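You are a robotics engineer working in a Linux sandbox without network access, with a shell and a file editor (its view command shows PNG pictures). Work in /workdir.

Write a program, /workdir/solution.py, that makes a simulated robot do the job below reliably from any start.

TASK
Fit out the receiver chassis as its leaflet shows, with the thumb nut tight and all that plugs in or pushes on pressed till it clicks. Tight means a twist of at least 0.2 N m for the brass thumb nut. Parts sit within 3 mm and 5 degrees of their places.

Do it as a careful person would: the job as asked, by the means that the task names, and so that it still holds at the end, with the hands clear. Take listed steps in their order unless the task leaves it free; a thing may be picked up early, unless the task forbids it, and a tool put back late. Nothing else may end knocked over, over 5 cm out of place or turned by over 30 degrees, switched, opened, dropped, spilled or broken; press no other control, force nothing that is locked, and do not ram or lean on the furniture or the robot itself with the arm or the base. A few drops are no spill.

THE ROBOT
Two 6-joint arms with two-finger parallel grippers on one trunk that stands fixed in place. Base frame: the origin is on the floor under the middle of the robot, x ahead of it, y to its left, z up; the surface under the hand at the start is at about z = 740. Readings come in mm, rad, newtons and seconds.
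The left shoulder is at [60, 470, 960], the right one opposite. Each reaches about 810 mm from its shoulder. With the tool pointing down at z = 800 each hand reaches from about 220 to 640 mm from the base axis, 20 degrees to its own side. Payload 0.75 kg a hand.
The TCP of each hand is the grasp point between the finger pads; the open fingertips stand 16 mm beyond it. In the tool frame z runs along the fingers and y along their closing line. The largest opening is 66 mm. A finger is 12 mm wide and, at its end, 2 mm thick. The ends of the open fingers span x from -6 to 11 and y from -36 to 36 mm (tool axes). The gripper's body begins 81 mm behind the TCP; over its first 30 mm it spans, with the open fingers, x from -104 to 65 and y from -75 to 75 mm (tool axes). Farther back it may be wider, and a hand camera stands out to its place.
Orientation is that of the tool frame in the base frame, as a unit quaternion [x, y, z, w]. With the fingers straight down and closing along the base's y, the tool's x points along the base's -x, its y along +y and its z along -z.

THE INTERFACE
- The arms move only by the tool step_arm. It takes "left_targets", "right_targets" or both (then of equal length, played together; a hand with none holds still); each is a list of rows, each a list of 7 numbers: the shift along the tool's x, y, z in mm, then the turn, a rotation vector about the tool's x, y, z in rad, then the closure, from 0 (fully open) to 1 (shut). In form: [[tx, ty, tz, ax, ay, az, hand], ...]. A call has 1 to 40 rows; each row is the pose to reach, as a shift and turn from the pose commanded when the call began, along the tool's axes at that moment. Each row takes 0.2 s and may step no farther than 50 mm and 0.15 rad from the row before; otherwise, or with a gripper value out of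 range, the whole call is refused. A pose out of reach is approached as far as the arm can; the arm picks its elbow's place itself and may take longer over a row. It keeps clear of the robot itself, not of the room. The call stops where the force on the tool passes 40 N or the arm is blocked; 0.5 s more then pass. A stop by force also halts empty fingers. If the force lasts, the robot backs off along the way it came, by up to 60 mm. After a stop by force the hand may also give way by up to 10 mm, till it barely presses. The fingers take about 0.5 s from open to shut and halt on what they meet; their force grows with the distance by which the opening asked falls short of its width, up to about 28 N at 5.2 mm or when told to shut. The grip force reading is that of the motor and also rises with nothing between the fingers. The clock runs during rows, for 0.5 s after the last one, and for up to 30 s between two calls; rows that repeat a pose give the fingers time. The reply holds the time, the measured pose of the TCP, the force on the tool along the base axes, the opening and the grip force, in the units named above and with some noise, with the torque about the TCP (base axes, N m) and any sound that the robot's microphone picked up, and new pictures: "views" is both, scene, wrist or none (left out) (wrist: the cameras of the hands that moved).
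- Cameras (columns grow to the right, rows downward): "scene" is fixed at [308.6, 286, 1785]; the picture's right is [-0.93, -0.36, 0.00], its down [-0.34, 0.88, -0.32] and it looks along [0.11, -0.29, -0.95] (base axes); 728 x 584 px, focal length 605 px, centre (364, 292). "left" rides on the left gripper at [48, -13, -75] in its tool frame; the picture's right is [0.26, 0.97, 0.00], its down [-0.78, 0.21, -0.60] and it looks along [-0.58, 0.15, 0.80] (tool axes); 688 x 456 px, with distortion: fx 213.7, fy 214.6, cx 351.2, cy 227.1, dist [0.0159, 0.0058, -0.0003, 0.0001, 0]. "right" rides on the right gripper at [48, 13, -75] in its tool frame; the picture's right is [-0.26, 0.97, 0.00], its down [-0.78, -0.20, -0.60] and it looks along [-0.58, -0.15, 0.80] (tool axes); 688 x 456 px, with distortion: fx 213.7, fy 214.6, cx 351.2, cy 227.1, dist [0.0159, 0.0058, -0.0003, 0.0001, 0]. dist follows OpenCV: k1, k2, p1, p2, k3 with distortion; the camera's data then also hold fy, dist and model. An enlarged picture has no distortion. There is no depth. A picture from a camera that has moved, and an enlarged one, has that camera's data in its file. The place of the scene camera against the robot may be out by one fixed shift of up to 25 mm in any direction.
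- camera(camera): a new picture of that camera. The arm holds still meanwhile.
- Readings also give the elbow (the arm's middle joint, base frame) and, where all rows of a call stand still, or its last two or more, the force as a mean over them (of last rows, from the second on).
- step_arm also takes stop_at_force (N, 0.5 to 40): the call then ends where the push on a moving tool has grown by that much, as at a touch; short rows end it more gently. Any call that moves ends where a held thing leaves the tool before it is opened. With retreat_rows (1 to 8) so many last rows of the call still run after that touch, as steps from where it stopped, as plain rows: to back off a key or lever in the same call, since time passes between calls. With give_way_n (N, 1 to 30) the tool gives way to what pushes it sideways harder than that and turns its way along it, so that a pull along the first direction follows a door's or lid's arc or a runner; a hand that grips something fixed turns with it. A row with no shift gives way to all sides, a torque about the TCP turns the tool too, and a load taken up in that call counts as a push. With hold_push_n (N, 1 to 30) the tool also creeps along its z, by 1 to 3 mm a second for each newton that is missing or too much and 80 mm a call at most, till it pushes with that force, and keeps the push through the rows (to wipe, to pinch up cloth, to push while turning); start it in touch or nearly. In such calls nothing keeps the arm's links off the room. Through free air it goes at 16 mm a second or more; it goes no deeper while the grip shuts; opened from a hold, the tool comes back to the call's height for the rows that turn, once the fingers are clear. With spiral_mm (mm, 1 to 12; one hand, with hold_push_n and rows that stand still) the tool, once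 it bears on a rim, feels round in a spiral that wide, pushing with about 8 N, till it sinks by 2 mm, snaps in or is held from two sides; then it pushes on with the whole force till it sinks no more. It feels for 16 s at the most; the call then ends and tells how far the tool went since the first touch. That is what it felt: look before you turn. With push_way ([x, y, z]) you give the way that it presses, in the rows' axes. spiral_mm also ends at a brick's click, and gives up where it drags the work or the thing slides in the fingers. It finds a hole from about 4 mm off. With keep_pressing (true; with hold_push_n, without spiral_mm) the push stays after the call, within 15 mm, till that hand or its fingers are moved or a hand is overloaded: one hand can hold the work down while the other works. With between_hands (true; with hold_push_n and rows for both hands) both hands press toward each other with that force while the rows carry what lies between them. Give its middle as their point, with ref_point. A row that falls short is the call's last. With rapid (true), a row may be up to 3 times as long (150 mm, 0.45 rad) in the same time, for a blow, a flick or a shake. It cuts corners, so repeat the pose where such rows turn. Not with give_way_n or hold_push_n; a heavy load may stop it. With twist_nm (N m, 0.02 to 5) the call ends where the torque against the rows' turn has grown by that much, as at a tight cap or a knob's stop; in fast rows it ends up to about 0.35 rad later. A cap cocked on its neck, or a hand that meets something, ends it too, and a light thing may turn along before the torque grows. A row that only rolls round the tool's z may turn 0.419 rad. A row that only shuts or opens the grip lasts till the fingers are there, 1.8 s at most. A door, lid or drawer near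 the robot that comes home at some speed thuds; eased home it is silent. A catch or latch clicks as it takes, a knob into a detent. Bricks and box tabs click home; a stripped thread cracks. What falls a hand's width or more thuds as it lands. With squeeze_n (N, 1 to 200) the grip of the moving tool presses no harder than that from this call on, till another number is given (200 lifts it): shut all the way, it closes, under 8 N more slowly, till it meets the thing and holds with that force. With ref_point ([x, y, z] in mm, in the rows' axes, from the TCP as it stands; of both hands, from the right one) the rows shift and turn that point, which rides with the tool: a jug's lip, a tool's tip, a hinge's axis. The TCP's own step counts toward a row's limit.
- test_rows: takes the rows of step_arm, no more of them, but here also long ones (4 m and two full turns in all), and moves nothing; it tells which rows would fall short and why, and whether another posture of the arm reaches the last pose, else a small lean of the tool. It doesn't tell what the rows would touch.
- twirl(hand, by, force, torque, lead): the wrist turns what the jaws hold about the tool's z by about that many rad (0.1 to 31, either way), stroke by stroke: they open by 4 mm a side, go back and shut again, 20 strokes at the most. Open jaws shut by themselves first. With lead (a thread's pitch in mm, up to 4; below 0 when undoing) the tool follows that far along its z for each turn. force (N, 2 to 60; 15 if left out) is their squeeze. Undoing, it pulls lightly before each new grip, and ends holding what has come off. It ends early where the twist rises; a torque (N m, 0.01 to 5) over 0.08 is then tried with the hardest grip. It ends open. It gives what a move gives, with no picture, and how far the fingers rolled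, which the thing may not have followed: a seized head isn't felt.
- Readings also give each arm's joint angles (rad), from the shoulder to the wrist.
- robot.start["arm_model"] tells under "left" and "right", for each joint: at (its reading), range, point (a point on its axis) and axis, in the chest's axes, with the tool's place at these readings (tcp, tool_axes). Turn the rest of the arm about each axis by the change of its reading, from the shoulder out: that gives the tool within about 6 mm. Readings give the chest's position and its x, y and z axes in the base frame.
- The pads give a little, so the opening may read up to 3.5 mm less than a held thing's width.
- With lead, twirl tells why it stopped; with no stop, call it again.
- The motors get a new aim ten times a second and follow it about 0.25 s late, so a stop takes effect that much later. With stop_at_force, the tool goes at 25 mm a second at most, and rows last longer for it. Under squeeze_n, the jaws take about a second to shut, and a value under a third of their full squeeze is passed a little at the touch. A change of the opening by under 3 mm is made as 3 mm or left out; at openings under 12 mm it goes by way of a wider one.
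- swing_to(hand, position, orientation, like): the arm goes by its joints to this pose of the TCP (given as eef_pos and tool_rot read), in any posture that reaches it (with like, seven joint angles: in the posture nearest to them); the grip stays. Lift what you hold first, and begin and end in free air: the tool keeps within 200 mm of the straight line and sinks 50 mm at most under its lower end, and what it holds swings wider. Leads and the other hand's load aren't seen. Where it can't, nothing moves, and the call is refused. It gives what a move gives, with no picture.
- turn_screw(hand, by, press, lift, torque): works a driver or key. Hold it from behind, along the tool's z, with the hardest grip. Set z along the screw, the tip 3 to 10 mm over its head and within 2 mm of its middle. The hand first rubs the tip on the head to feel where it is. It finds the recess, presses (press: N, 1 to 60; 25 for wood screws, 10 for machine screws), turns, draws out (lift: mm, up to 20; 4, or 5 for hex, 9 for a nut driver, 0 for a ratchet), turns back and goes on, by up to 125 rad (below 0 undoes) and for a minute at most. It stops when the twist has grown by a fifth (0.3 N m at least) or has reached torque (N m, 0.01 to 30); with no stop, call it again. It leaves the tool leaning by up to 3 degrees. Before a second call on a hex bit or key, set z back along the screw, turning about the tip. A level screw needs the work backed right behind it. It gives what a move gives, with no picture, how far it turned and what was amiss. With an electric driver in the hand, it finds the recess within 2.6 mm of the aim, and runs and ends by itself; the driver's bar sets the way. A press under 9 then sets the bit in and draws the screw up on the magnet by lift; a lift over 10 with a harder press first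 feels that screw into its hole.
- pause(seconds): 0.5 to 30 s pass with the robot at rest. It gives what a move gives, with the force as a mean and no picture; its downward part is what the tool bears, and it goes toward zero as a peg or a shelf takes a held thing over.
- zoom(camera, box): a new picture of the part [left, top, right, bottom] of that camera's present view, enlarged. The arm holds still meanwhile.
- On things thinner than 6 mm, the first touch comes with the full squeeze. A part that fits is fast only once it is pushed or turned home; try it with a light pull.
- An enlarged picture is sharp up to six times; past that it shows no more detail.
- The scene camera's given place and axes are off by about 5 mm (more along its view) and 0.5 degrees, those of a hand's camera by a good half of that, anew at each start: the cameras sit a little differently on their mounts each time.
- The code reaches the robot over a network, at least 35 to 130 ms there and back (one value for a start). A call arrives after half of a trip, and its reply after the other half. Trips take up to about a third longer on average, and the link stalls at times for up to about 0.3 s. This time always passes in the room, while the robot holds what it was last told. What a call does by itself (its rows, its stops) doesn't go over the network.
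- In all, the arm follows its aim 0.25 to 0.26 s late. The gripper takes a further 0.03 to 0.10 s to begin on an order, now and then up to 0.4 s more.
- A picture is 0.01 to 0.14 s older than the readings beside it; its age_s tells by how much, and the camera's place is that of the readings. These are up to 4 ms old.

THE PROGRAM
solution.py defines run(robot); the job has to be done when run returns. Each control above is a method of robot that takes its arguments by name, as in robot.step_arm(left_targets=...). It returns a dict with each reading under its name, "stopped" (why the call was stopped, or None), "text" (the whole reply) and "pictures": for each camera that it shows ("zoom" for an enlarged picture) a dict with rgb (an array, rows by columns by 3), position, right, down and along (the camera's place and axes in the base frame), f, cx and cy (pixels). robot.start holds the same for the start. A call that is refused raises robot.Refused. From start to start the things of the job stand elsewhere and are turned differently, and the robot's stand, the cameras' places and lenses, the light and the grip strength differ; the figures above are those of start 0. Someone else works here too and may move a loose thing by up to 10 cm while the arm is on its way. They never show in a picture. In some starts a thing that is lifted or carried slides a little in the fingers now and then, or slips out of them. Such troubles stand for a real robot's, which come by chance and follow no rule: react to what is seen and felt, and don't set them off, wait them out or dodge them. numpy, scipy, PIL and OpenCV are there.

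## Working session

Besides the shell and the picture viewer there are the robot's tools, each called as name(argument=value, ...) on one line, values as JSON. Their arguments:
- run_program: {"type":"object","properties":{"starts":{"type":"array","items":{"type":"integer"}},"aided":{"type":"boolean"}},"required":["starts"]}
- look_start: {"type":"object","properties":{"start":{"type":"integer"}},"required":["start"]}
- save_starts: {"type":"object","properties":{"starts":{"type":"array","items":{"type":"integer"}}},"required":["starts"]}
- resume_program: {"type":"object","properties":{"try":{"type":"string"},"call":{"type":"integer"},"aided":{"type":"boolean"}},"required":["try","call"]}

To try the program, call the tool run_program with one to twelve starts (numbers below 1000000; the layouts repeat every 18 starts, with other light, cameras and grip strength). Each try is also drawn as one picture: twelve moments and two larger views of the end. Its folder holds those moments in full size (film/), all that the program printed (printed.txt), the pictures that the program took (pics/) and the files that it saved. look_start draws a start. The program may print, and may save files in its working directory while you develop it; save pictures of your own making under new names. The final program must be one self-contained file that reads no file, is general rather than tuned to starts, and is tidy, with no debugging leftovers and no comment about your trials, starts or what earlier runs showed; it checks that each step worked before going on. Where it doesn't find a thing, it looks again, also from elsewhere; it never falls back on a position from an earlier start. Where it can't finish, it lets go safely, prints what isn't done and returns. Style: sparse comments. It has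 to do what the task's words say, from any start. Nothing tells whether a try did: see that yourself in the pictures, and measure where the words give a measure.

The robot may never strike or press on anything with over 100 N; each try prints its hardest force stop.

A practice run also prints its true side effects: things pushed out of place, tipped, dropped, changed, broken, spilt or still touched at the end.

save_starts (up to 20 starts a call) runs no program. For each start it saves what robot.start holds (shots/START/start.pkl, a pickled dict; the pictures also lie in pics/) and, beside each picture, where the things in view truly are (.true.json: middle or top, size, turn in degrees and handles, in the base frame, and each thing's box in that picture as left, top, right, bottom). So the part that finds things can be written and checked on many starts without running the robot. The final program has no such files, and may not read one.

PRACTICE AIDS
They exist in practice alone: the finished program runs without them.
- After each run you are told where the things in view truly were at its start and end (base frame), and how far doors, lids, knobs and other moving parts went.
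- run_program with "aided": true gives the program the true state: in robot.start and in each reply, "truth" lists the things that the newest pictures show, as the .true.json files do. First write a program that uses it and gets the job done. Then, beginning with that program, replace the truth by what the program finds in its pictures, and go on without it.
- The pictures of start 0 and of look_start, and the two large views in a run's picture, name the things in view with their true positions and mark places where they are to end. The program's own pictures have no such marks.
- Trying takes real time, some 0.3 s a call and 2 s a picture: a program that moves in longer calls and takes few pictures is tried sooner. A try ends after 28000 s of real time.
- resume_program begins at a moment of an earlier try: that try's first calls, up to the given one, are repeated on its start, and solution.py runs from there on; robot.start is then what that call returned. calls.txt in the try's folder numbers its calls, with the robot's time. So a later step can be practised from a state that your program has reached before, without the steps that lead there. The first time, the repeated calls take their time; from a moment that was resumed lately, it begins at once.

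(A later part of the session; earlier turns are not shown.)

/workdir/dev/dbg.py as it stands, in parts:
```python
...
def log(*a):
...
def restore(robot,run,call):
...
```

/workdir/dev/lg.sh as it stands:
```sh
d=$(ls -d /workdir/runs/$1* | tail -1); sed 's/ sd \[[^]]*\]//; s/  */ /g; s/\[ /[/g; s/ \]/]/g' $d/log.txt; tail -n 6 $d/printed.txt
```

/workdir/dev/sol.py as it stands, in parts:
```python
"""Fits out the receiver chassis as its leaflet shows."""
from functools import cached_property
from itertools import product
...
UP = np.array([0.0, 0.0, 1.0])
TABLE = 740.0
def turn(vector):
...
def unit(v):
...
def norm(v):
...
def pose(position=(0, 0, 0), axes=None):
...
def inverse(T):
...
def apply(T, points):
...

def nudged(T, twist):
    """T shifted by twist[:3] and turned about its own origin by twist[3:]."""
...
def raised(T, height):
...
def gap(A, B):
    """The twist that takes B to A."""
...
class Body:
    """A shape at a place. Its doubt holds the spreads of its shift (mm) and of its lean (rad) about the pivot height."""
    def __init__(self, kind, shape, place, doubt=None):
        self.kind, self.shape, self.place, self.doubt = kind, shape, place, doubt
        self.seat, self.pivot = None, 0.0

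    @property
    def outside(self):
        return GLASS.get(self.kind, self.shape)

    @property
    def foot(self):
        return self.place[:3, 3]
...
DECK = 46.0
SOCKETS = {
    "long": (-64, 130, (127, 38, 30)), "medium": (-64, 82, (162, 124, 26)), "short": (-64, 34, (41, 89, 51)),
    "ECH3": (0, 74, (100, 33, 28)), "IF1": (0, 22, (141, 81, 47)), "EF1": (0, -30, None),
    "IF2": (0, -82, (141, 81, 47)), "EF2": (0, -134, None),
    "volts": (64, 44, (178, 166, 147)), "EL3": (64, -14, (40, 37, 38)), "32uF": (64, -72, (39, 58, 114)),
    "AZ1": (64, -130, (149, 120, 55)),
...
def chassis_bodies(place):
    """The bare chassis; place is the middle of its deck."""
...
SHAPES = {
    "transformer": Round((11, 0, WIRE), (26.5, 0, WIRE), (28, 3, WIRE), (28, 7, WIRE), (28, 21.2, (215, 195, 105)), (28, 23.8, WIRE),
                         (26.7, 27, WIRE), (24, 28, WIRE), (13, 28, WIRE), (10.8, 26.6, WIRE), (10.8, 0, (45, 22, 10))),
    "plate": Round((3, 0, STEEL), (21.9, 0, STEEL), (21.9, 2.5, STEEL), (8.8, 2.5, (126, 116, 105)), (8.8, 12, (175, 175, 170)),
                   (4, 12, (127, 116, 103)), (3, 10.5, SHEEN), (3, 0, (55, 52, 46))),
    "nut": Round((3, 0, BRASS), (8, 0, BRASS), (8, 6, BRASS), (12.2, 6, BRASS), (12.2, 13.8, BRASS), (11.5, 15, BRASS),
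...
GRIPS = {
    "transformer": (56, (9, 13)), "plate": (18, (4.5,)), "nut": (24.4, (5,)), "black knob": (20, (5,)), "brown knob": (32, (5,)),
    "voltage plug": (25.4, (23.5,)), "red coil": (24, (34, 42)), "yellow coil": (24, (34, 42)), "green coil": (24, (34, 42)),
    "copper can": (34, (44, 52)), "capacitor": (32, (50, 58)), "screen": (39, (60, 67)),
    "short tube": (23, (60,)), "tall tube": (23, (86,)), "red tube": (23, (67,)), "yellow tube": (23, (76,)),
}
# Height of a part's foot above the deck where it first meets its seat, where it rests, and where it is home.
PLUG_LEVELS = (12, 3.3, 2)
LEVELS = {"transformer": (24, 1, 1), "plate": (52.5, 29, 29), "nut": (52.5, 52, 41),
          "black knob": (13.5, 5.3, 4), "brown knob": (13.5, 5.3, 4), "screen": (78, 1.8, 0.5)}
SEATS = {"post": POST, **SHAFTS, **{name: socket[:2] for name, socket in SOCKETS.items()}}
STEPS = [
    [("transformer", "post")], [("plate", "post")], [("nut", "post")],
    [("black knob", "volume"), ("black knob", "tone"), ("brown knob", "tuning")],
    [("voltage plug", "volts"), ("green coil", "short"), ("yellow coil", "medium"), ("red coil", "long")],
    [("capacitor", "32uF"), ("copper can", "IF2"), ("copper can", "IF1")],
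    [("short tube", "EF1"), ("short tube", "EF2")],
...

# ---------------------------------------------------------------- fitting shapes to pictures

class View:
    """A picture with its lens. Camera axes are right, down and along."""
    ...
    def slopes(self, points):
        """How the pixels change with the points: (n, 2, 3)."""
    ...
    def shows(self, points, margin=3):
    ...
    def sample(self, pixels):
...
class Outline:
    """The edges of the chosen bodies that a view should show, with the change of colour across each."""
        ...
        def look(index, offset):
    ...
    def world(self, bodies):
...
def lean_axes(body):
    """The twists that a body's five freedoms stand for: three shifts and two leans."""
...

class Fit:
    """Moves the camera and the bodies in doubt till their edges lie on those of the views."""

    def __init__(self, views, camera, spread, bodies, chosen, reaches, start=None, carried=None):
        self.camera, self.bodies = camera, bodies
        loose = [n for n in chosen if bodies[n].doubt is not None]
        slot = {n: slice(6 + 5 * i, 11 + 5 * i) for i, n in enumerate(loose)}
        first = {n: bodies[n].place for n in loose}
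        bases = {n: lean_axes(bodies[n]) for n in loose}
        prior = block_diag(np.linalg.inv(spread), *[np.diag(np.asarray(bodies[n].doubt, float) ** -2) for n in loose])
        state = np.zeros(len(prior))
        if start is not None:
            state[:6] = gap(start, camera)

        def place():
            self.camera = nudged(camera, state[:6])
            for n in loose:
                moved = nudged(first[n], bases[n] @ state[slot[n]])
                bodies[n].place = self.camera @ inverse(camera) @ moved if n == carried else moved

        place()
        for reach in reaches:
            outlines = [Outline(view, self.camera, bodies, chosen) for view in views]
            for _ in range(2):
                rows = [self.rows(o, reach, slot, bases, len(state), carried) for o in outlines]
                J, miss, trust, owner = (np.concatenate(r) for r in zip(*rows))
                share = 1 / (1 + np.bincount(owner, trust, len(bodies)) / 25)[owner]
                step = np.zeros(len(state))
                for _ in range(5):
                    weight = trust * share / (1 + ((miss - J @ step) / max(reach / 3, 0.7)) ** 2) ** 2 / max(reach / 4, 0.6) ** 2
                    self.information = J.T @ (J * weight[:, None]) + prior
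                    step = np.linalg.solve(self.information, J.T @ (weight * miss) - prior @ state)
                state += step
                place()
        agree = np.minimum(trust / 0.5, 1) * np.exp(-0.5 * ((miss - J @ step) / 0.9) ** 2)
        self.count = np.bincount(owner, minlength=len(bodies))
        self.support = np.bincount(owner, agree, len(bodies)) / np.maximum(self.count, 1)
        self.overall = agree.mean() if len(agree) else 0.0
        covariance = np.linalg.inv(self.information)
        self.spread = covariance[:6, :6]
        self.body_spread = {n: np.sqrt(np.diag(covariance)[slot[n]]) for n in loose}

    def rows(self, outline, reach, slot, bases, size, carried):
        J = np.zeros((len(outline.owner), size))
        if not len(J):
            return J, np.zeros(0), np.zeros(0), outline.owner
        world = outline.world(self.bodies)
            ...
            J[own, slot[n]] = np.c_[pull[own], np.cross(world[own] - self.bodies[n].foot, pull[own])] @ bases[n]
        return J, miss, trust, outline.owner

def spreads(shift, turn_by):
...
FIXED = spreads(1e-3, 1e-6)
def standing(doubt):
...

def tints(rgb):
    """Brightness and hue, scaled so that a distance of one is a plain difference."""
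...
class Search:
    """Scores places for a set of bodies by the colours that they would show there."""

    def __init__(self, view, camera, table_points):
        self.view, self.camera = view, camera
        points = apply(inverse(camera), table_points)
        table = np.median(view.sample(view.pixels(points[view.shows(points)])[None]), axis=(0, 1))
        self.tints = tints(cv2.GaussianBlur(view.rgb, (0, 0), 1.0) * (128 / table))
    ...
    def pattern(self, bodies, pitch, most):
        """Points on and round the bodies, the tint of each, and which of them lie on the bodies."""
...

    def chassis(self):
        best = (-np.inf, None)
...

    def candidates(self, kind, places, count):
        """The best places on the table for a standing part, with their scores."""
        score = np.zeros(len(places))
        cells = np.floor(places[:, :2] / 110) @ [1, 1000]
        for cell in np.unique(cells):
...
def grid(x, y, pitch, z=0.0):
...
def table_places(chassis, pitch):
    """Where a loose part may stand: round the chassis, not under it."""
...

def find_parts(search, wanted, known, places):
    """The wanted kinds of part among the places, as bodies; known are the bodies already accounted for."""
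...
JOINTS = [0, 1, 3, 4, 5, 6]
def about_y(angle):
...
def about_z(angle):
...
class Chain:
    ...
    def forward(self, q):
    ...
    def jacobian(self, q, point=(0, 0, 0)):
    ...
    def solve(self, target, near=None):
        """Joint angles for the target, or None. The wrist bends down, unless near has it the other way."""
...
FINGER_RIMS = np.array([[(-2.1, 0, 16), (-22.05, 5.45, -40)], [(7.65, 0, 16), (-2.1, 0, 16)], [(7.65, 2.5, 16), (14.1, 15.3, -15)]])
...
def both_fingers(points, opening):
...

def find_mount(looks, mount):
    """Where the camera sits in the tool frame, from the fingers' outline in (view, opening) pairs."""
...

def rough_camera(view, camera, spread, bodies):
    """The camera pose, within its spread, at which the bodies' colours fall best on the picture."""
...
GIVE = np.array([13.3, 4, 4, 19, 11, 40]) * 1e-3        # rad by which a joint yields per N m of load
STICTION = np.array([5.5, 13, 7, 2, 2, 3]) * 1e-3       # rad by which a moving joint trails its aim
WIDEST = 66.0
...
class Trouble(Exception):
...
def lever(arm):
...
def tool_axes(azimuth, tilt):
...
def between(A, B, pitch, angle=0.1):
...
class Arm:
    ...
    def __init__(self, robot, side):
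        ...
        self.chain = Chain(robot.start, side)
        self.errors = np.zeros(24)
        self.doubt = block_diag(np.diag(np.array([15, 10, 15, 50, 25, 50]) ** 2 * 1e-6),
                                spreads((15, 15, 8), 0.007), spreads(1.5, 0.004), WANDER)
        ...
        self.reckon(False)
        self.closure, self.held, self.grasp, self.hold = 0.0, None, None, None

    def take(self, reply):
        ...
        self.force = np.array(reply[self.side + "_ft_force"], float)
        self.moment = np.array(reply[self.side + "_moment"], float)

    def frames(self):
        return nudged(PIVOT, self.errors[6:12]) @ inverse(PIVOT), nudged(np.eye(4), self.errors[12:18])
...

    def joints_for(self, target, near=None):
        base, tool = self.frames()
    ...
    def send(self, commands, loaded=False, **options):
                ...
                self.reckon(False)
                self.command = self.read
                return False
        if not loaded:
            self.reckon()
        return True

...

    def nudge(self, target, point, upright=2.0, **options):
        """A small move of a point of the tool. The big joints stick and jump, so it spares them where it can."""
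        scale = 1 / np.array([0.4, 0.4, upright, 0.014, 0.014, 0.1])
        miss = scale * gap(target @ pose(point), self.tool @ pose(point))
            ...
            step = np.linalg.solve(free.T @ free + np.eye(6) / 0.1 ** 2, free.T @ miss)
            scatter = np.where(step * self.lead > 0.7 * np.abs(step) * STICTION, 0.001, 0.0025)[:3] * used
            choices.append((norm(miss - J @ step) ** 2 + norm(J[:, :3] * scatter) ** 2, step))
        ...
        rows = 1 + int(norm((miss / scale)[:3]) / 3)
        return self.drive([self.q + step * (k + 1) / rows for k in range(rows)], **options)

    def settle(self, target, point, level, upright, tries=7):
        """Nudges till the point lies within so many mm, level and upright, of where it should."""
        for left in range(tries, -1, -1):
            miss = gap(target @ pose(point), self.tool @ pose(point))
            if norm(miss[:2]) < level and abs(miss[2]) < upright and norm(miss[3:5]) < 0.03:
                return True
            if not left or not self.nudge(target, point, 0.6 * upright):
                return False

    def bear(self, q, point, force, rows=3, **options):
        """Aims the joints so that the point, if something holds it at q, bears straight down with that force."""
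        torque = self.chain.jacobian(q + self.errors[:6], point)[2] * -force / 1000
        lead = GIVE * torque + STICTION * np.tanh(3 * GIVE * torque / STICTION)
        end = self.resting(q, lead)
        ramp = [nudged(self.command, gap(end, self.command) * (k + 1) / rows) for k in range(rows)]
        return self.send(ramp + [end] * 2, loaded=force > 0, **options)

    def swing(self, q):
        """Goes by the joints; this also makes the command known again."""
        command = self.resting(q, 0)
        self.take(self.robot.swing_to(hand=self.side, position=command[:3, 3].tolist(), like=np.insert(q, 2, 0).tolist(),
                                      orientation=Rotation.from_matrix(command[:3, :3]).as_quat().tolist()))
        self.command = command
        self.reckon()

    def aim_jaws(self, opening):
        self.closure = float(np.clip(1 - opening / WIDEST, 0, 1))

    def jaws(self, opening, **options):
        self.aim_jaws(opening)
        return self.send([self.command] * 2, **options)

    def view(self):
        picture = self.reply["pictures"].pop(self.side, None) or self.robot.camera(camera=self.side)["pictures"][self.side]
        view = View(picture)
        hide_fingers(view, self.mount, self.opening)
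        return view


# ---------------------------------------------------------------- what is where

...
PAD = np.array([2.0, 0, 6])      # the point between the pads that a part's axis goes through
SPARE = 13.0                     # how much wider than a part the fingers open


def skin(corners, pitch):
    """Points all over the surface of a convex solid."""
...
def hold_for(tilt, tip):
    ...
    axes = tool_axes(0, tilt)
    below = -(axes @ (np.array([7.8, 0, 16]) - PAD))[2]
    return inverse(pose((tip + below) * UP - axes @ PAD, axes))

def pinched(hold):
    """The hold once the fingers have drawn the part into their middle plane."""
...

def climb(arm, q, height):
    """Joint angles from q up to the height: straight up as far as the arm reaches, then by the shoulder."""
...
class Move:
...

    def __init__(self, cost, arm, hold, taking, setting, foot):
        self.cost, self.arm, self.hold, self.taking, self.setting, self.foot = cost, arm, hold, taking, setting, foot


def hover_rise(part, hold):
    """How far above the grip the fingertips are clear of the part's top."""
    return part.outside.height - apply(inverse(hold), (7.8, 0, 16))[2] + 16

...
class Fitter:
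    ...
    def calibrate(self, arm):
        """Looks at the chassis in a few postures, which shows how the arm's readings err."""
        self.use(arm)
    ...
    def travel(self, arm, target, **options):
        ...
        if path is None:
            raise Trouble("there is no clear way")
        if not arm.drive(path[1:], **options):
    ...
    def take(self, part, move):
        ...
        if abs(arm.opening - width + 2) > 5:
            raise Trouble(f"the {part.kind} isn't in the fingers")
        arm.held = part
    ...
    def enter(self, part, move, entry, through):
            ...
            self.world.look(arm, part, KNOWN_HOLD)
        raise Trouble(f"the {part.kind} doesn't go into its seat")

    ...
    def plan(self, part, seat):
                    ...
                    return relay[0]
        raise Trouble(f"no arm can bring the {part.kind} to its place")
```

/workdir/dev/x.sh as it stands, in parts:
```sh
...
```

resume_program(try="023_start0", call=242)

```text
start 0: the program ran to its end; ended at 621 s after 43 calls; force stops 0; side effects: none; picture: runs/024_start0/film.png
truly, at the start (base frame, mm): ring transformer middle [380.0, 247.0, 754.0], turned -77.0 degrees; clamping plate middle [361.0, 328.0, 746.0], turned -119.0 degrees; brass thumb nut middle [405.0, 131.0, 747.0], turned -73.0 degrees; small black knob middle [395.0, -87.0, 749.0], turned -129.0 degrees; small black knob middle [368.0, -219.0, 749.0], turned -116.0 degrees; brown tuning knob middle [398.0, -280.0, 749.0], turned -107.0 degrees; cream voltage plug middle [450.0, 277.0, 758.0], turned -56.0 degrees; red coil middle [518.0, -191.0, 769.0], turned -52.0 degrees; yellow coil middle [577.0, -276.0, 769.0], turned -33.0 degrees; green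 coil middle [496.0, -270.0, 769.0], turned 38.0 degrees; copper coil can middle [577.0, -201.0, 775.0], turned 66.0 degrees; copper coil can middle [587.0, 350.0, 775.0], turned 85.0 degrees; big blue capacitor middle [577.0, 241.0, 778.0], turned 127.0 degrees; short clear tube middle [642.0, 248.0, 778.0], turned 168.0 degrees; short clear tube middle [644.0, -218.0, 778.0], turned -155.0 degrees; silver screening can middle [704.0, -206.0, 781.0], turned -94.0 degrees
truly, at the end (base frame, mm): ring transformer middle [599.0, 137.0, 801.0], turned -22.0 degrees; clamping plate middle [599.0, 138.0, 821.0], turned -83.0 degrees; brass thumb nut middle [599.0, 138.0, 835.0], turned -123.0 degrees; small black knob middle [395.0, -87.0, 749.0], turned -129.0 degrees; small black knob middle [368.0, -219.0, 749.0], turned -116.0 degrees; brown tuning knob middle [398.0, -280.0, 749.0], turned -107.0 degrees; cream voltage plug middle [450.0, 277.0, 758.0], turned -56.0 degrees; red coil middle [518.0, -191.0, 769.0], turned -52.0 degrees; yellow coil middle [577.0, -276.0, 769.0], turned -33.0 degrees; green coil middle [496.0, -270.0, 769.0], turned 38.0 degrees; copper coil can middle [577.0, -201.0, 775.0], turned 66.0 degrees; copper coil can middle [587.0, 350.0, 775.0], turned 85.0 degrees; big blue capacitor middle [577.0, 241.0, 778.0], turned 127.0 degrees; short clear tube middle [642.0, 248.0, 778.0], turned 168.0 degrees; short clear tube middle [644.0, -218.0, 778.0], turned -155.0 degrees; silver screening can middle [704.0, -206.0, 781.0], turned -94.0 degrees
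```

```bash
cd /workdir; sh dev/lg.sh 024 | grep -E 'STROKE|\*|Error|Trouble|\] S '
```

```text
[247] STROKE 0 z 827.3 op 23.4
[252] STROKE 1 z 826.9 op 23.8
[253] S 42 F [-2. 2. -2.] Mz 0.06 0.06 [-0. 0.3 -0.] op 23.8
[254] S 36 F [2. -4. 1.] Mz 0.10 0.10 [0. 0.3 -0.1] op 23.8
[255] S 30 F [2. -2. 0.] Mz 0.11 0.11 [0.1 0.2 -0.2] op 23.8
[256] S 24 F [3. -3. -0.] Mz 0.11 0.11 [0. 0.2 -0.3] op 23.8
[257] S 18 F [3. -4. -2.] Mz 0.02 0.02 [-0. 0.2 -0.2] op 23.8
[258] S 12 F [1. -2. 1.] Mz 0.05 0.05 [-0.1 0.2 -0.3] op 23.8
[259] S 6 F [-0. -1. 1.] Mz 0.05 0.05 [0.1 0.3 -0.3] op 23.8
[260] S 0 F [1. -1. -1.] Mz 0.03 0.03 [0. 0.3 -0.2] op 23.8
[261] S -6 F [-10. 6. 4.] Mz 0.02 0.02 [-0. 0.3 -0.2] op 23.4
[262] S -12 F [-9. 5. 2.] Mz 0.05 0.06 [-0. 0.4 -0.2] op 23.4
[263] S -18 F [-11. 6. 3.] Mz 0.10 0.10 [-0.1 -0. -0.4] op 23.4
[264] S -24 F [-9. 3. 1.] Mz 0.09 0.10 [-0.2 0.1 -0.3] op 23.4
[265] S -30 F [-11. 4. 3.] Mz 0.10 0.11 [-0. 0. -0.4] op 23.8
[266] S -36 F [-9. 3. 0.] Mz 0.13 0.14 [-0.2 -0. -0.4] op 23.4
[267] S -42 F [-10. 3. 1.] Mz 0.15 0.16 [-0.2 0.2 -0.4] op 23.4
[268] S -48 F [-12. 4. 1.] Mz 0.17 0.18 [-0.4 0.1 -0.6] op 23.4
[271] STROKE 2 z 826.8 op 23.8
[272] S 42 F [5. -5. -1.] Mz 0.05 0.05 [1.3 0.4 -0.4] op 23.4
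[273] S 36 F [8. -7. -2.] Mz 0.20 0.19 [1.9 0.1 -0.3] op 22.8
[274] S 30 F [10. -8. -3.] Mz 0.28 0.28 [0.9 0.1 0.] op 22.8
[275] S 24 F [9. -7. -4.] Mz 0.21 0.21 [0.8 -0. 0.] op 22.8
[276] S 18 F [9. -7. -4.] Mz 0.29 0.29 [0.8 -0.1 0.1] op 23.1
[277] S 12 F [11. -8. -3.] Mz 0.32 0.32 [1. -0.1 0.2] op 23.1
[278] S 6 F [14. -10. -5.] Mz 0.25 0.25 [1.3 -0.5 0.5] op 23.4
[279] S 0 F [14. -9. -5.] Mz 0.23 0.23 [1.2 -0.9 1.1] op 23.4
[280] S -6 F [4. -2. -2.] Mz 0.11 0.11 [-0.2 -0.5 1.9] op 22.8
[281] S -12 F [2. -3. -2.] Mz 0.26 0.26 [-0.6 -1.1 2.4] op 22.8
[282] S -18 F [1. -3. 0.] Mz 0.30 0.30 [0.1 -1.9 2.5] op 22.4
[283] * step_arm stopped in row 4 (left hand): the held thing left the tool; the commanded pose is now the measured one stopped in row 4 (left hand): the held thing left the tool; the commanded pose is now the measured one
[283] S -24 F [0. 1. 0.] Mz 0.01 0.01 [-1.9 -5. 7.1] op 0.0
```

```bash
cd /workdir; cat > dev/e15.py <<'E'
exec(open('/workdir/dev/xc.py').read())
def cone(A,hold,foot,a0,a1,push,step=4,**kw):
    b=A.bearing(foot); n=int(abs(a1-a0)/step)+1; path=[A.q]
    for a in np.linspace(a0,a1,n+1)[1:]: path.append(A.joints_for(tool_for(hold,foot,b+np.radians(a)),path[-1]))
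    return A.drive(path[1:],push=push,**kw)
def main(robot):
    J,p,m,foot=restore(robot,'023_start0',242); A=m.arm
    hold=hold_for(np.radians(35),-2); b=A.bearing(m.foot); a=-48
    for k in range(7):
        top=48 if k<1 else 24
        A.jaws(37); p.place=pose(foot); A.held=None; p.pivot=0
        cone(A,hold,foot+1*UP,a,top,0,step=6,views='wrist')
        J.world.look(A,p,np.array([.2,.2,1,.003,.003])); foot[2]=p.foot[2]
        A.settle(tool_for(hold,foot,b+np.radians(top)),PAD,1.0,1.5)
        A.jaws(0); h=pinched(inverse(A.tool)@pose(foot)); log(f'STROKE {k} z {foot[2]:.1f} op {A.opening} {h[:3,3]}')
        if k<1: cone(A,h,foot,48,-48,0); continue
        s=''
        for a in range(18,-25,-6):
            ok=cone(A,h,foot,a+6,a,0.0,step=3,wait=2); d=(A.tool@h)[:3,3]-foot
            s+=f'| {A.moment[2]:.2f} {norm(A.force[:2]):.0f} {norm(d):.1f} {A.opening} '
            if not ok or norm(d)>2.5: break
        log('S',s)
    A.jaws(37); A.drive(climb(A,A.q,900)[1:])
E
sh dev/x.sh e15
```

```text
(no output)
```

resume_program(try="023_start0", call=242)

```text
start 0: the program ran to its end; ended at 663 s after 74 calls; force stops 0; side effects: none; picture: runs/025_start0/film.png
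truly, at the start (base frame, mm): ring transformer middle [380.0, 247.0, 754.0], turned -77.0 degrees; clamping plate middle [361.0, 328.0, 746.0], turned -119.0 degrees; brass thumb nut middle [405.0, 131.0, 747.0], turned -73.0 degrees; small black knob middle [395.0, -87.0, 749.0], turned -129.0 degrees; small black knob middle [368.0, -219.0, 749.0], turned -116.0 degrees; brown tuning knob middle [398.0, -280.0, 749.0], turned -107.0 degrees; cream voltage plug middle [450.0, 277.0, 758.0], turned -56.0 degrees; red coil middle [518.0, -191.0, 769.0], turned -52.0 degrees; yellow coil middle [577.0, -276.0, 769.0], turned -33.0 degrees; green coil middle [496.0, -270.0, 769.0], turned 38.0 degrees; copper coil can middle [577.0, -201.0, 775.0], turned 66.0 degrees; copper coil can middle [587.0, 350.0, 775.0], turned 85.0 degrees; big blue capacitor middle [577.0, 241.0, 778.0], turned 127.0 degrees; short clear tube middle [642.0, 248.0, 778.0], turned 168.0 degrees; short clear tube middle [644.0, -218.0, 778.0], turned -155.0 degrees; silver screening can middle [704.0, -206.0, 781.0], turned -94.0 degrees
truly, at the end (base frame, mm): ring transformer middle [597.0, 139.0, 801.0], turned -22.0 degrees; clamping plate middle [597.0, 139.0, 821.0], turned -83.0 degrees; brass thumb nut middle [596.0, 139.0, 835.0], turned -122.0 degrees; small black knob middle [395.0, -87.0, 749.0], turned -129.0 degrees; small black knob middle [368.0, -219.0, 749.0], turned -116.0 degrees; brown tuning knob middle [398.0, -280.0, 749.0], turned -107.0 degrees; red coil middle [518.0, -191.0, 769.0], turned -52.0 degrees; yellow coil middle [577.0, -276.0, 769.0], turned -33.0 degrees; green coil middle [496.0, -270.0, 769.0], turned 38.0 degrees; copper coil can middle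 [577.0, -201.0, 775.0], turned 66.0 degrees; copper coil can middle [587.0, 350.0, 775.0], turned 85.0 degrees; big blue capacitor middle [577.0, 241.0, 778.0], turned 127.0 degrees; short clear tube middle [642.0, 248.0, 778.0], turned 168.0 degrees; short clear tube middle [644.0, -218.0, 778.0], turned -155.0 degrees; silver screening can middle [704.0, -206.0, 781.0], turned -94.0 degrees; silver screening can middle [728.0, -302.0, 781.0], turned -96.0 degrees
```

```bash
cd /workdir; sh dev/lg.sh 025 | grep -E 'STROKE|\*|Error|Trouble|\] S |look'| cut -c1-250
```

```text
[244] look left ov 0.70 n 622 d [-0.15 0.15 -0.13] [0.18 0.06 -0.39] | nut sup 0.78/51 d [-0.06 0. -0.23]
[247] STROKE 0 z 827.2 op 23.4 [6.83 -0. 13.44]
[250] look left ov 0.68 n 779 d [-0.55 -0.12 0.86] [-3.91 -1.68 -8.17] | nut sup 0.70/50 d [-0.05 0.04 -0.11]
[252] STROKE 1 z 827.1 op 23.1 [7.83 0. 14.69]
[260] S | 0.09 4 0.5 23.1 | 0.06 4 0.6 23.1 | 0.02 6 0.6 23.1 | 0.02 7 0.7 23.1 | 0.04 5 0.8 23.1 | 0.05 4 0.8 23.1 | 0.06 6 0.9 23.1 | 0.06 8 0.9 23.1 
[262] look left ov 0.69 n 763 d [-0.02 -0.07 -0.21] [-0.7 0.85 1.71] | nut sup 0.73/43 d [-0.05 0.12 -0.08]
[264] STROKE 2 z 827.0 op 23.8 [8.52 0. 14.38]
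[272] S | 0.08 6 0.2 23.4 | 0.06 7 0.5 23.4 | -0.01 4 0.6 23.4 | 0.02 5 0.7 23.4 | 0.02 3 1.0 23.4 | 0.05 6 1.0 23.4 | 0.05 8 1.1 23.1 | 0.09 10 1.4 23.1 
[274] look left ov 0.67 n 770 d [0.05 0.28 0.05] [-0.01 -0.2 -0.66] | nut sup 0.65/52 d [-0.06 -0.05 -0.17]
[276] STROKE 3 z 826.9 op 23.8 [7.97 -0. 14.19]
[284] S | 0.08 6 1.1 23.4 | 0.06 9 0.9 23.1 | 0.09 10 0.7 22.8 | 0.16 12 0.7 22.8 | 0.22 4 0.7 22.8 | 0.25 5 0.8 22.8 | 0.37 5 1.1 23.1 | 0.36 3 1.5 23.1 
[286] look left ov 0.67 n 773 d [0.12 -0.24 0.06] [0.66 0.04 1.68] | nut sup 0.60/51 d [-0.04 -0.01 -0.11]
[288] STROKE 4 z 826.8 op 23.1 [8.06 -0. 13.01]
[293] S | 0.23 8 0.5 22.8 | 0.37 9 1.5 22.8 | 0.29 15 1.6 23.4 | 0.04 13 1.4 22.8 | 0.12 5 3.3 22.0 
[295] look left ov 0.43 n 765 d [-0.32 -0.47 1.] [-2.91 1.41 1.26] | nut sup 0.23/50 d [-0.01 0.09 -1.29]
[299] STROKE 5 z 825.5 op 21.7 [6.15 -0. 13.48]
[304] S | 0.16 10 1.1 21.0 | 0.19 13 1.7 21.0 | 0.25 15 1.1 21.3 | 0.23 12 1.6 21.7 | 0.09 7 2.5 21.7 
[306] look left ov 0.46 n 742 d [-0.03 -0.02 0.11] [-1.3 0.13 1.4] | nut sup 0.35/37 d [0. 0.02 0.26]
[309] STROKE 6 z 825.7 op 22.0 [6.44 -0. 13.77]
[314] S | 0.13 9 1.5 21.0 | 0.21 14 1.8 21.0 | 0.25 16 1.6 21.3 | 0.14 14 1.7 21.7 | 0.08 1 3.3 21.7 
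```

```bash
cd /workdir; cat > dev/mv.py <<'E'
import pickle,sys,numpy as np
np.set_printoptions(precision=1,suppress=True,linewidth=220)
for run in sys.argv[1:]:
    for side,q0,l0,path,q1,F,held,w,f1,f2,call in pickle.load(open(f'/workdir/runs/{run}/moves.pkl','rb')):
        if f1=='nudge': print(call,f2[:5],len(path),'lead',(l0*1e3).round().astype(int),'ask',((path[-1]-q0)*1e3).round().astype(int),'err',((q1-path[-1])*1e3).round().astype(int))
E
python3 dev/mv.py 021_start0 | sed 's/  */ /g'
```

```text
29 settl 2 lead [-6 -1 4 -2 -2 3] ask [ 0 0 0 31 -5 -27] err [ 0 2 1 3 -4 -5]
34 settl 2 lead [ 3 12 -4 2 1 -2] ask [ 0 0 0 -13 -15 20] err [ 0 1 1 -2 3 1]
35 settl 1 lead [ 3 11 -5 0 -2 2] ask [ 0 0 -12 7 14 -3] err [ 0 0 12 -1 -12 3]
36 settl 2 lead [ 3 11 -7 2 2 -3] ask [ 0 0 -13 0 13 -1] err [ 0 0 11 5 -2 1]
37 settl 2 lead [ 3 11 -7 -2 2 -3] ask [ 0 0 -11 -3 1 -3] err [ 0 0 -12 4 15 -4]
38 settl 1 lead [ 3 11 5 -2 -2 1] ask [0 4 0 0 0 3] err [ 0 -3 -1 -4 -4 3]
39 settl 2 lead [ 2 13 5 2 2 0] ask [ 0 0 10 -2 -8 2] err [ 0 6 -9 -3 1 3]
40 settl 1 lead [ 3 8 7 2 -2 -1] ask [ 0 0 0 8 9 -6] err [ 0 0 0 -3 -1 2]
41 lower 1 lead [ 2 7 7 2 2 -3] ask [ 0 0 11 -6 -17 6] err [ 0 1 -9 6 4 -6]
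42 lower 2 lead [ 2 7 7 -2 -2 3] ask [ 0 0 12 -7 -8 7] err [ 0 0 8 4 -10 -7]
43 lower 2 lead [ 2 6 -1 -2 2 3] ask [ 0 8 0 -10 -9 11] err [ 2 4 4 -16 -3 22]
44 lower 2 lead [ 1 9 -5 2 1 -3] ask [ 0 8 0 0 -13 1] err [ 0 6 -2 5 6 -6]
45 lower 2 lead [ 0 8 -3 -2 -2 3] ask [ 0 9 0 -11 -14 15] err [ 0 1 -1 2 -2 -4]
53 settl 1 lead [-3 13 2 2 -2 -3] ask [ 0 7 0 39 3 -40] err [ 0 -1 1 -6 -1 12]
55 settl 2 lead [ 6 12 -7 -1 -2 3] ask [ 0 19 0 44 6 -45] err [ 4 -2 -3 -9 -6 7]
60 lower 1 lead [-5 7 7 -2 -2 3] ask [ 0 0 11 2 -17 -4] err [ 0 0 -1 -2 -6 8]
61 lower 1 lead [-5 6 7 2 2 -3] ask [ 0 0 8 4 -6 -10] err [ 0 0 -3 -6 -4 10]
62 lower 2 lead [-5 6 7 2 2 -3] ask [ 0 0 7 6 -2 -10] err [-1 0 1 5 1 -6]
63 lower 1 lead [-4 6 6 -2 -2 3] ask [ 0 0 8 2 -15 -4] err [ 0 0 3 4 -2 -12]
64 lower 2 lead [-4 7 4 -2 0 3] ask [ 0 8 0 -3 -9 11] err [ 0 1 5 3 -8 -7]
65 lower 2 lead [-4 12 -1 -2 2 3] ask [ 0 8 0 -2 -7 5] err [ 0 3 -1 2 -1 -4]
66 lower 2 lead [-4 10 -1 -2 -1 3] ask [ 0 7 0 -3 -6 5] err [ 0 2 2 3 -3 -5]
67 lower 1 lead [-4 11 -3 -2 1 3] ask [ 0 4 0 -1 -5 3] err [ 0 -3 0 1 0 -3]
68 lower 1 lead [-3 13 -2 -2 -2 3] ask [ 0 5 0 0 -1 1] err [ 0 -4 2 0 -5 1]
69 lower 2 lead [-3 13 -4 -2 2 2] ask [ 0 5 0 1 1 -2] err [ 0 -5 0 -2 -2 2]
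77 settl 2 lead [ 3 11 7 -2 -2 3] ask [ 0 9 0 -20 -3 19] err [ 0 2 0 2 -1 -7]
82 settl 1 lead [-6 12 -4 2 1 2] ask [ 0 3 0 -3 4 13] err [ -2 2 -3 8 2 -10]
83 lower 1 lead [-4 11 -1 -2 0 3] ask [ 0 4 0 -2 -2 5] err [ 0 1 0 2 -3 0]
84 lower 1 lead [-4 12 -1 -2 2 3] ask [ 0 3 0 -2 1 3] err [ 0 -1 -4 2 3 -1]
85 lower 2 lead [-4 13 3 -2 -1 3] ask [ 0 5 0 -2 -1 4] err [ 2 -4 0 -5 1 3]
86 lower 2 lead [-6 13 3 2 -2 0] ask [ 0 7 0 -2 -1 9] err [ 2 -5 -1 -8 3 10]
```

```bash
cd /workdir
cat > dev/e16.py <<'E'
exec(open('/workdir/dev/xc.py').read())
def main(robot):
    J,p,m,foot=restore(robot,'023_start0',242); A=m.arm
    A.jaws(37); A.held=None; A.drive(climb(A,A.q,900)[1:])
    A.go(pose([612,128,900],tool_axes(A.bearing(m.foot),.6)))
    def raw(dq,rows=1,wait=1,tag=''):
        aims=A.chain.solve(A.command,A.q); B=A.chain.forward(aims+np.array(dq)*1e-3); q0=np.array(A.reply['left_joint angles'])[JOINTS]
        A.send([nudged(A.command,gap(B,A.command)*(k+1)/rows) for k in range(rows)]+[B]*wait,loaded=True)
        return (np.array(A.reply['left_joint angles'])[JOINTS]-q0)*1e3
    def series(tag,L):
        R=np.array([raw(*x) for x in L]); log(tag)
        for j in range(6):
            if np.abs(R[:,j]).max()>1.5: log('   q%d'%j,' '.join('%d'%round(v) for v in R[:,j]))
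    Z=[0]*6
    series('zero',[(Z,)]*4)
    series('wrist 3',[([0,0,0,0,3,0],)]*14)
    series('weak -3',[([0,0,-3,0,3,0],)]*20)
    series('weak +12 then zeros',([([0,0,12,0,-12,0],)]+[(Z,)]*2)*5)
    series('weak -12 long',[([0,0,-12,0,12,0],1,8)]*6)
    series('roll 4',[([0,0,0,4,0,-4],)]*14)
    series('shoulder 3',[([0,3,0,0,0,0],)]*16)
E
sh dev/x.sh e16
```

```text
(no output)
```

resume_program(try="023_start0", call=242)

```text
start 0: the program ran to its end; ended at 641 s after 92 calls; force stops 0; side effects: none; picture: runs/026_start0/film.png
truly, at the start (base frame, mm): ring transformer middle [380.0, 247.0, 754.0], turned -77.0 degrees; clamping plate middle [361.0, 328.0, 746.0], turned -119.0 degrees; brass thumb nut middle [405.0, 131.0, 747.0], turned -73.0 degrees; small black knob middle [395.0, -87.0, 749.0], turned -129.0 degrees; small black knob middle [368.0, -219.0, 749.0], turned -116.0 degrees; brown tuning knob middle [398.0, -280.0, 749.0], turned -107.0 degrees; cream voltage plug middle [450.0, 277.0, 758.0], turned -56.0 degrees; red coil middle [518.0, -191.0, 769.0], turned -52.0 degrees; yellow coil middle [577.0, -276.0, 769.0], turned -33.0 degrees; green coil middle [496.0, -270.0, 769.0], turned 38.0 degrees; copper coil can middle [577.0, -201.0, 775.0], turned 66.0 degrees; copper coil can middle [587.0, 350.0, 775.0], turned 85.0 degrees; big blue capacitor middle [577.0, 241.0, 778.0], turned 127.0 degrees; short clear tube middle [642.0, 248.0, 778.0], turned 168.0 degrees; short clear tube middle [644.0, -218.0, 778.0], turned -155.0 degrees; silver screening can middle [704.0, -206.0, 781.0], turned -94.0 degrees
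truly, at the end (base frame, mm): ring transformer middle [602.0, 136.0, 801.0], turned -23.0 degrees; clamping plate middle [602.0, 136.0, 821.0], turned -84.0 degrees; brass thumb nut middle [601.0, 136.0, 835.0], turned 80.0 degrees; small black knob middle [395.0, -87.0, 749.0], turned -129.0 degrees; small black knob middle [368.0, -219.0, 749.0], turned -116.0 degrees; brown tuning knob middle [398.0, -280.0, 749.0], turned -107.0 degrees; cream voltage plug middle [450.0, 277.0, 758.0], turned -56.0 degrees; red coil middle [518.0, -191.0, 769.0], turned -52.0 degrees; yellow coil middle [577.0, -276.0, 769.0], turned -33.0 degrees; green coil middle [496.0, -270.0, 769.0], turned 38.0 degrees; copper coil can middle [577.0, -201.0, 775.0], turned 66.0 degrees; copper coil can middle [587.0, 350.0, 775.0], turned 85.0 degrees; big blue capacitor middle [577.0, 241.0, 778.0], turned 127.0 degrees; short clear tube middle [642.0, 248.0, 778.0], turned 168.0 degrees; short clear tube middle [644.0, -218.0, 778.0], turned -155.0 degrees; silver screening can middle [704.0, -206.0, 781.0], turned -94.0 degrees
```

```bash
cd /workdir; sh dev/lg.sh 026
```

```text
[243] jaws tcp [614.3 129.2 852.5] F [0.3 -0.2 1.4] M [0.08 0.08 0.01] op 36.8
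[249] zero
[249] q1 0 0 -2 0
[249] q2 0 0 0 2
[263] wrist 3
[263] q0 2 2 0 0 0 0 0 0 0 0 0 0 0 0
[263] q1 0 0 -2 0 0 0 0 -2 0 0 0 0 -1 0
[263] q2 0 2 0 2 1 -1 0 1 0 0 0 0 0 0
[263] q3 0 -15 1 0 6 0 1 -5 -3 0 0 5 0 0
[263] q4 0 3 0 0 16 0 0 2 3 0 0 9 0 9
[263] q5 0 19 0 0 -5 0 -2 4 1 0 0 0 0 -3
[283] weak -3
[283] q0 0 0 0 0 0 0 0 0 2 0 0 0 0 0 0 0 0 0 0 0
[283] q1 0 0 0 0 0 0 -2 0 0 0 0 0 0 0 -2 0 0 0 0 0
[283] q2 0 -1 0 -2 -7 0 -2 -7 -2 -1 -4 0 -5 -2 -7 -2 -5 0 -2 -3
[283] q3 0 0 0 0 0 0 -2 0 0 0 0 0 0 0 0 0 0 0 0 0
[283] q4 2 3 4 0 7 0 1 6 5 0 3 2 5 2 7 2 3 0 0 5
[283] q5 0 0 0 0 2 0 1 0 0 0 0 0 0 0 0 0 0 0 0 0
[298] weak +12 then zeros
[298] q1 0 0 0 0 0 0 0 0 0 -2 0 0 0 0 0
[298] q2 -2 0 0 5 0 0 13 0 0 14 0 0 7 0 0
[298] q4 -5 -2 0 -10 -2 0 -12 0 0 -10 0 0 -11 0 0
[304] weak -12 long
[304] q2 0 -2 -12 -18 -12 -10
[304] q3 0 0 0 0 0 7
[304] q4 7 12 11 15 13 8
[304] q5 0 0 0 0 0 -10
[318] roll 4
[318] q2 0 0 0 -2 -2 0 0 0 0 0 0 0 -2 0
[318] q3 0 0 0 14 0 0 4 0 14 1 6 0 0 10
[318] q4 0 0 0 4 0 0 -4 -1 -2 0 5 0 4 1
[318] q5 0 0 0 -11 0 0 -7 0 -12 0 -7 0 0 -7
[334] shoulder 3
[334] q1 0 0 0 0 0 0 5 3 0 6 1 7 0 2 7 2
[334] q2 0 0 0 4 0 0 0 0 0 2 0 0 0 0 0 0
[334] q3 2 2 0 -2 0 0 -4 2 0 -2 2 4 0 1 -1 0
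[334] q4 -5 -3 -6 7 0 -7 4 0 -4 4 2 3 -5 -4 9 -3
[334] q5 -2 -1 0 0 0 0 0 0 0 0 0 0 -2 0 0 0
```

```bash
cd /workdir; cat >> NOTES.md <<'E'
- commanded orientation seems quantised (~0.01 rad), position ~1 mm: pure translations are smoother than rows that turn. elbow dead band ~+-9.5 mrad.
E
cp -r src dev/src_v1; cat > src/i_world.py <<'E'
# ---------------------------------------------------------------- what is where

FIRM_HOLD = np.array([0.8, 0.6, 0.6, 0.015, 0.03])
LOOSE_HOLD = np.array([4, 0.6, 4, 0.015, 0.1])
REACHES = (10, 6, 4, 2.5)


def scene_view(robot, scale=3):
    """The scene camera's whole view, pieced together from enlarged pictures."""
    whole = robot.camera(camera="scene")["pictures"]["scene"]
    height, width = whole["rgb"].shape[:2]
    size = (scale * width, scale * height)
    big = dict(whole, rgb=cv2.resize(whole["rgb"], size), fy=None, dist=None, **{k: scale * whole[k] for k in ("f", "cx", "cy")})
    for left, top, _ in grid((0, scale - 1), (0, scale - 1), 1):
        frame = np.array([left * width, top * height, (left + 1) * width, (top + 1) * height]) / scale
        tile = robot.zoom(camera="scene", box=frame.tolist())["pictures"]["zoom"]
        a = big["f"] / tile["f"]
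        warp = np.array([[a, 0, big["cx"] - a * (tile["cx"] - 0.5) - 0.5], [0, a, big["cy"] - a * (tile["cy"] - 0.5) - 0.5]])
        cv2.warpAffine(tile["rgb"], warp, size, dst=big["rgb"], flags=cv2.INTER_NEAREST, borderMode=cv2.BORDER_TRANSPARENT)
    return View(big)


class World:
    def __init__(self, robot):
        self.robot, self.scene_camera = robot, None
        self.chassis = pose((550, 0, TABLE + DECK))
        self.fixed, self.parts, self.ruled_out = chassis_bodies(self.chassis), [], []

    @property
    def aboard(self):
        return self.fixed + [part for part in self.parts if part.seat]

    @property
    def loose(self):
        return [part for part in self.parts if not part.seat]

    @property
    def missing(self):
        kinds = [kind for step in STEPS for kind, _ in step]
        for part in self.parts:
            kinds.remove(part.kind)
        return kinds

    def others(self, part):
        return self.fixed + [body for body in self.parts if body is not part]

    def place_of(self, kind, seat):
        return apply(self.chassis, (*SEATS[seat], levels(kind)[2]))

    def move_chassis(self, place):
        for body in self.aboard:
            body.place = place @ inverse(self.chassis) @ body.place
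        self.chassis = place

    def lose(self, part):
        self.parts.remove(part)
        self.ruled_out.append(part)

    def survey(self):
        """Finds the chassis and the loose parts with the scene camera."""
        view = scene_view(self.robot)
        camera = view.given if self.scene_camera is None else self.scene_camera
        search = Search(view, camera)
        self.move_chassis(search.chassis(self.chassis, self.aboard))
        if self.scene_camera is None:
            self.scene_camera = Fit(view, camera, spreads(25, 0.009), self.fixed, self.fixed, (10, 5, 2.5)).camera
        else:
            self.move_chassis(self.chassis_in(view, camera, FIXED, rough=False)[0])
        search.camera = self.scene_camera
        self.parts = [part for part in self.parts if part.seat or part.hidden]
        self.parts += find_parts(search, self.missing, self.others(None), self.ruled_out, table_places(self.chassis, 3))

    def chassis_in(self, view, camera, spread, rough=True):
        """Where the view shows the chassis, should it have slid on the table, and how well it fits there."""
        G = lever(camera[:3, 3] - self.chassis[:3, 3])
        slide = spreads((5, 5, 0), (0, 0, 0.02))
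        spread = spread + G @ slide @ G.T
        start = rough_camera(view, camera, spread, self.aboard) if rough else None
        fit = Fit(view, camera, spread, self.others(None), self.aboard, REACHES, start)
        return nudged(self.chassis, -slide @ G.T @ np.linalg.solve(spread, gap(fit.camera, camera))), fit.support(self.aboard)

    def look(self, arm, watch=None, doubt=None):
        """Takes a picture with the arm's camera and corrects the arm, what it holds, the chassis and the watched part."""
        view = arm.view()
        expected = camera, spread, _ = arm.expect_camera()
        doubts = {watch: doubt} if watch else {}
        if arm.held:
            arm.held.place, doubts[arm.held] = arm.tool @ arm.grasp, FIRM_HOLD
        bodies = self.others(None)
        wide = np.sqrt(np.trace(spread[3:, 3:])) > 0.02
        start = rough_camera(view, camera, spread, bodies) if wide else None
        fit = Fit(view, camera, spread, bodies, bodies, REACHES, start, doubts, arm.held)
        if not wide and fit.count(self.aboard) > 150 and fit.support(self.aboard) < 0.58:
            place, support = self.chassis_in(view, camera, spread)
            if support > max(fit.support(self.aboard) + 0.08, 0.45):
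                self.move_chassis(place)
                fit = Fit(view, camera, spread, bodies, bodies, REACHES, None, doubts, arm.held)
        fit.good = fit.support(self.others(arm.held)) > 0.38
        if fit.good:
            arm.learn(expected, fit)
            if watch:
                watch.place = fit.places[watch]
        if arm.held:
            self.check_hold(arm, fit)
        return fit

    def check_hold(self, arm, fit):
        """Takes the hold from the picture, and searches more widely where the part has slid in the fingers."""
        part, to_tool = arm.held, arm.mount @ inverse(fit.camera)
        best, arm.hold = fit.support([part]), to_tool @ fit.places[part]
        arm.clearest = max(arm.clearest, best)
        if best < 0.75 * arm.clearest or best < 0.45 or norm(gap(arm.hold, arm.grasp)[:3]) > 3:
            best += 0.06
            for drop, ahead, lean in product((0, 6, 12), (-4, 4), (-0.2, 0, 0.2)):
                pivot = pose((0, 0, part.pivot))
                part.place = inverse(to_tool) @ arm.grasp @ pivot @ pose((ahead, 0, -drop), about_y(lean)) @ inverse(pivot)
                trial = Fit(fit.view, fit.camera, FIXED, self.others(None), [part], REACHES, None, {part: LOOSE_HOLD})
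                if trial.support([part]) > best and trial.count([part]) > 0.5 * fit.count([part]):
                    best, arm.hold = trial.support([part]), to_tool @ trial.places[part]
            arm.grasp = arm.hold
        part.place = arm.tool @ arm.hold


E
cat > src/k_job.py <<'E'
# ---------------------------------------------------------------- the job

PARKED = np.array([-1.3, -0.33, 1.9, 0, 1.56, 0])
TRIES = [(0, 0), (0, 0), (-1.1, 0), (1.1, 0), (0, 1.1), (0, -1.1), (0, 0), (-1.5, 1.5), (1.5, -1.5), (1.5, 1.5), (-1.5, -1.5)]
SEATED = np.array([1.5, 1.5, 2, 0.02, 0.02])
TIGHT, FIRM = 0.22, 0.29        # N m on the nut: enough, and aimed at


class Fitter:
    def __init__(self, robot):
        self.robot, self.world = robot, World(robot)
        self.arms = [Arm(robot, side) for side in ("left", "right")]
        self.busy = None

    def begin(self):
        for arm in self.arms:
            arm.mount = find_mount(View(self.robot.start["pictures"][arm.side]), arm.opening, arm.mount)
            arm.drive(list(np.linspace(arm.q, PARKED, 24)[1:]))
        self.world.survey()
        for arm in self.arms:
            self.calibrate(arm)
        self.hunt()

    def calibrate(self, arm):
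        """Looks at the chassis in a few postures, which shows how the arm's readings err."""
        self.use(arm)
        for x, y, z, swerve, tilt in ((-100, 90, 180, 0, 0.2), (-50, 30, 160, 0.45, 0.6), (-80, 150, 150, -0.45, 0.35), (-10, 80, 150, 0, 0.75)):
            point = self.world.chassis[:3, 3] * [1, 0, 1] + [x, y * arm.sign, z]
            self.travel(arm, pose(point, tool_axes(arm.bearing(point) + swerve * arm.sign, tilt)))
            self.world.look(arm)

    def hunt(self):
        """Goes over the table with the hand cameras while parts are missing."""
        world = self.world
        places = table_places(world.chassis, 2.5)
        for spot in apply(world.chassis, HUNT):
            if not world.missing:
                return
            arm = self.arms[int(spot[1] < 0)]
            target = overlook(arm, spot)
            if target is None:
                continue
            self.use(arm)
            arm.aim_jaws(WIDEST)
            self.travel(arm, target)
            fit = world.look(arm)
            near = places[(np.linalg.norm(places - spot, axis=1) < 150) & fit.view.shows(apply(inverse(fit.camera), places))]
            for part in find_parts(Search(fit.view, fit.camera), world.missing, world.others(None), [], near):
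                part.hidden = True
                world.parts.append(part)

    def use(self, arm):
        if self.busy not in (None, arm):
            self.travel(self.busy, self.busy.tool_at(PARKED), views="none")
        self.busy = arm

    def travel(self, arm, target, views="wrist"):
        points = hand_points(arm, max(arm.opening, WIDEST * (1 - arm.closure)))
        if arm.held:
            points = np.vstack([points, part_points(arm.held, arm.hold)])
        end = arm.joints_for(target)
        path = None if end is None else route(arm, arm.q, end, points, self.world.others(arm.held))
        if path is None:
            raise Trouble("there is no clear way")
        arm.drive(path[1:], views=views)

    def choose(self, kind, seat):
        """Like parts go to their seats in the same order from left to right."""
        filled = [part.seat for part in self.world.parts if part.kind == kind]
        seats = sorted((s for step in STEPS for k, s in step if k == kind and s not in filled), key=lambda s: SEATS[s][1])
        parts = sorted((part for part in self.world.loose if part.kind == kind), key=lambda part: part.foot[1])
        if not parts:
            raise Trouble(f"the {kind} is nowhere to be seen")
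        return parts[min(seats.index(seat), len(parts) - 1)]

    def free_spots(self, part, near):
        spots = grid((320, 440), (-240, 240), 20, TABLE)
        return [spot for spot in sorted(spots, key=lambda spot: norm(spot[:2] - near))
                if gaps(spot[None] + 5 * UP, self.world.others(part), 60)[:-1].min() >= 50]

    def plan(self, part, seat):
        """A move to the seat or, where no one grip does it, to a spot on the table from which one does."""
        entry, _, home = levels(part.kind)
        target, bodies = self.world.place_of(part.kind, seat), self.world.others(part)
        direct = moves(self.arms, part, part.foot, target, entry - home + 18, bodies)
        if direct:
            direct[0].seat = seat
            return direct[0]
        for spot in self.free_spots(part, (370, 0.3 * target[1])):
            relay = moves(self.arms, part, spot, target, entry - home + 18, bodies) and moves(self.arms, part, part.foot, spot, 25, bodies)
            if relay:
                return relay[0]
        raise Trouble(f"no arm can bring the {part.kind} to its place")

    def sight(self, arm, part):
        """Makes sure that the part stands where it was thought to."""
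        before = part.foot
        fit = self.world.look(arm, part, standing(3))
        if fit.support([part]) < 0.3:
            self.world.lose(part)
            raise Trouble(f"the {part.kind} isn't where it was")
        if norm(part.foot - before) > 6:
            raise Trouble(f"the {part.kind} has moved")

    def take(self, part, move):
        arm, width = move.arm, GRIPS[part.kind][0]

        def grip(rise):
            return raised(tool_for(move.hold, part.foot, move.taking), rise)

        self.use(arm)
        arm.aim_jaws(width + SPARE)
        rise = hover_rise(part, move.hold)
        self.travel(arm, grip(rise))
        self.sight(arm, part)
        arm.settle(grip(rise), PAD, 2, 5)
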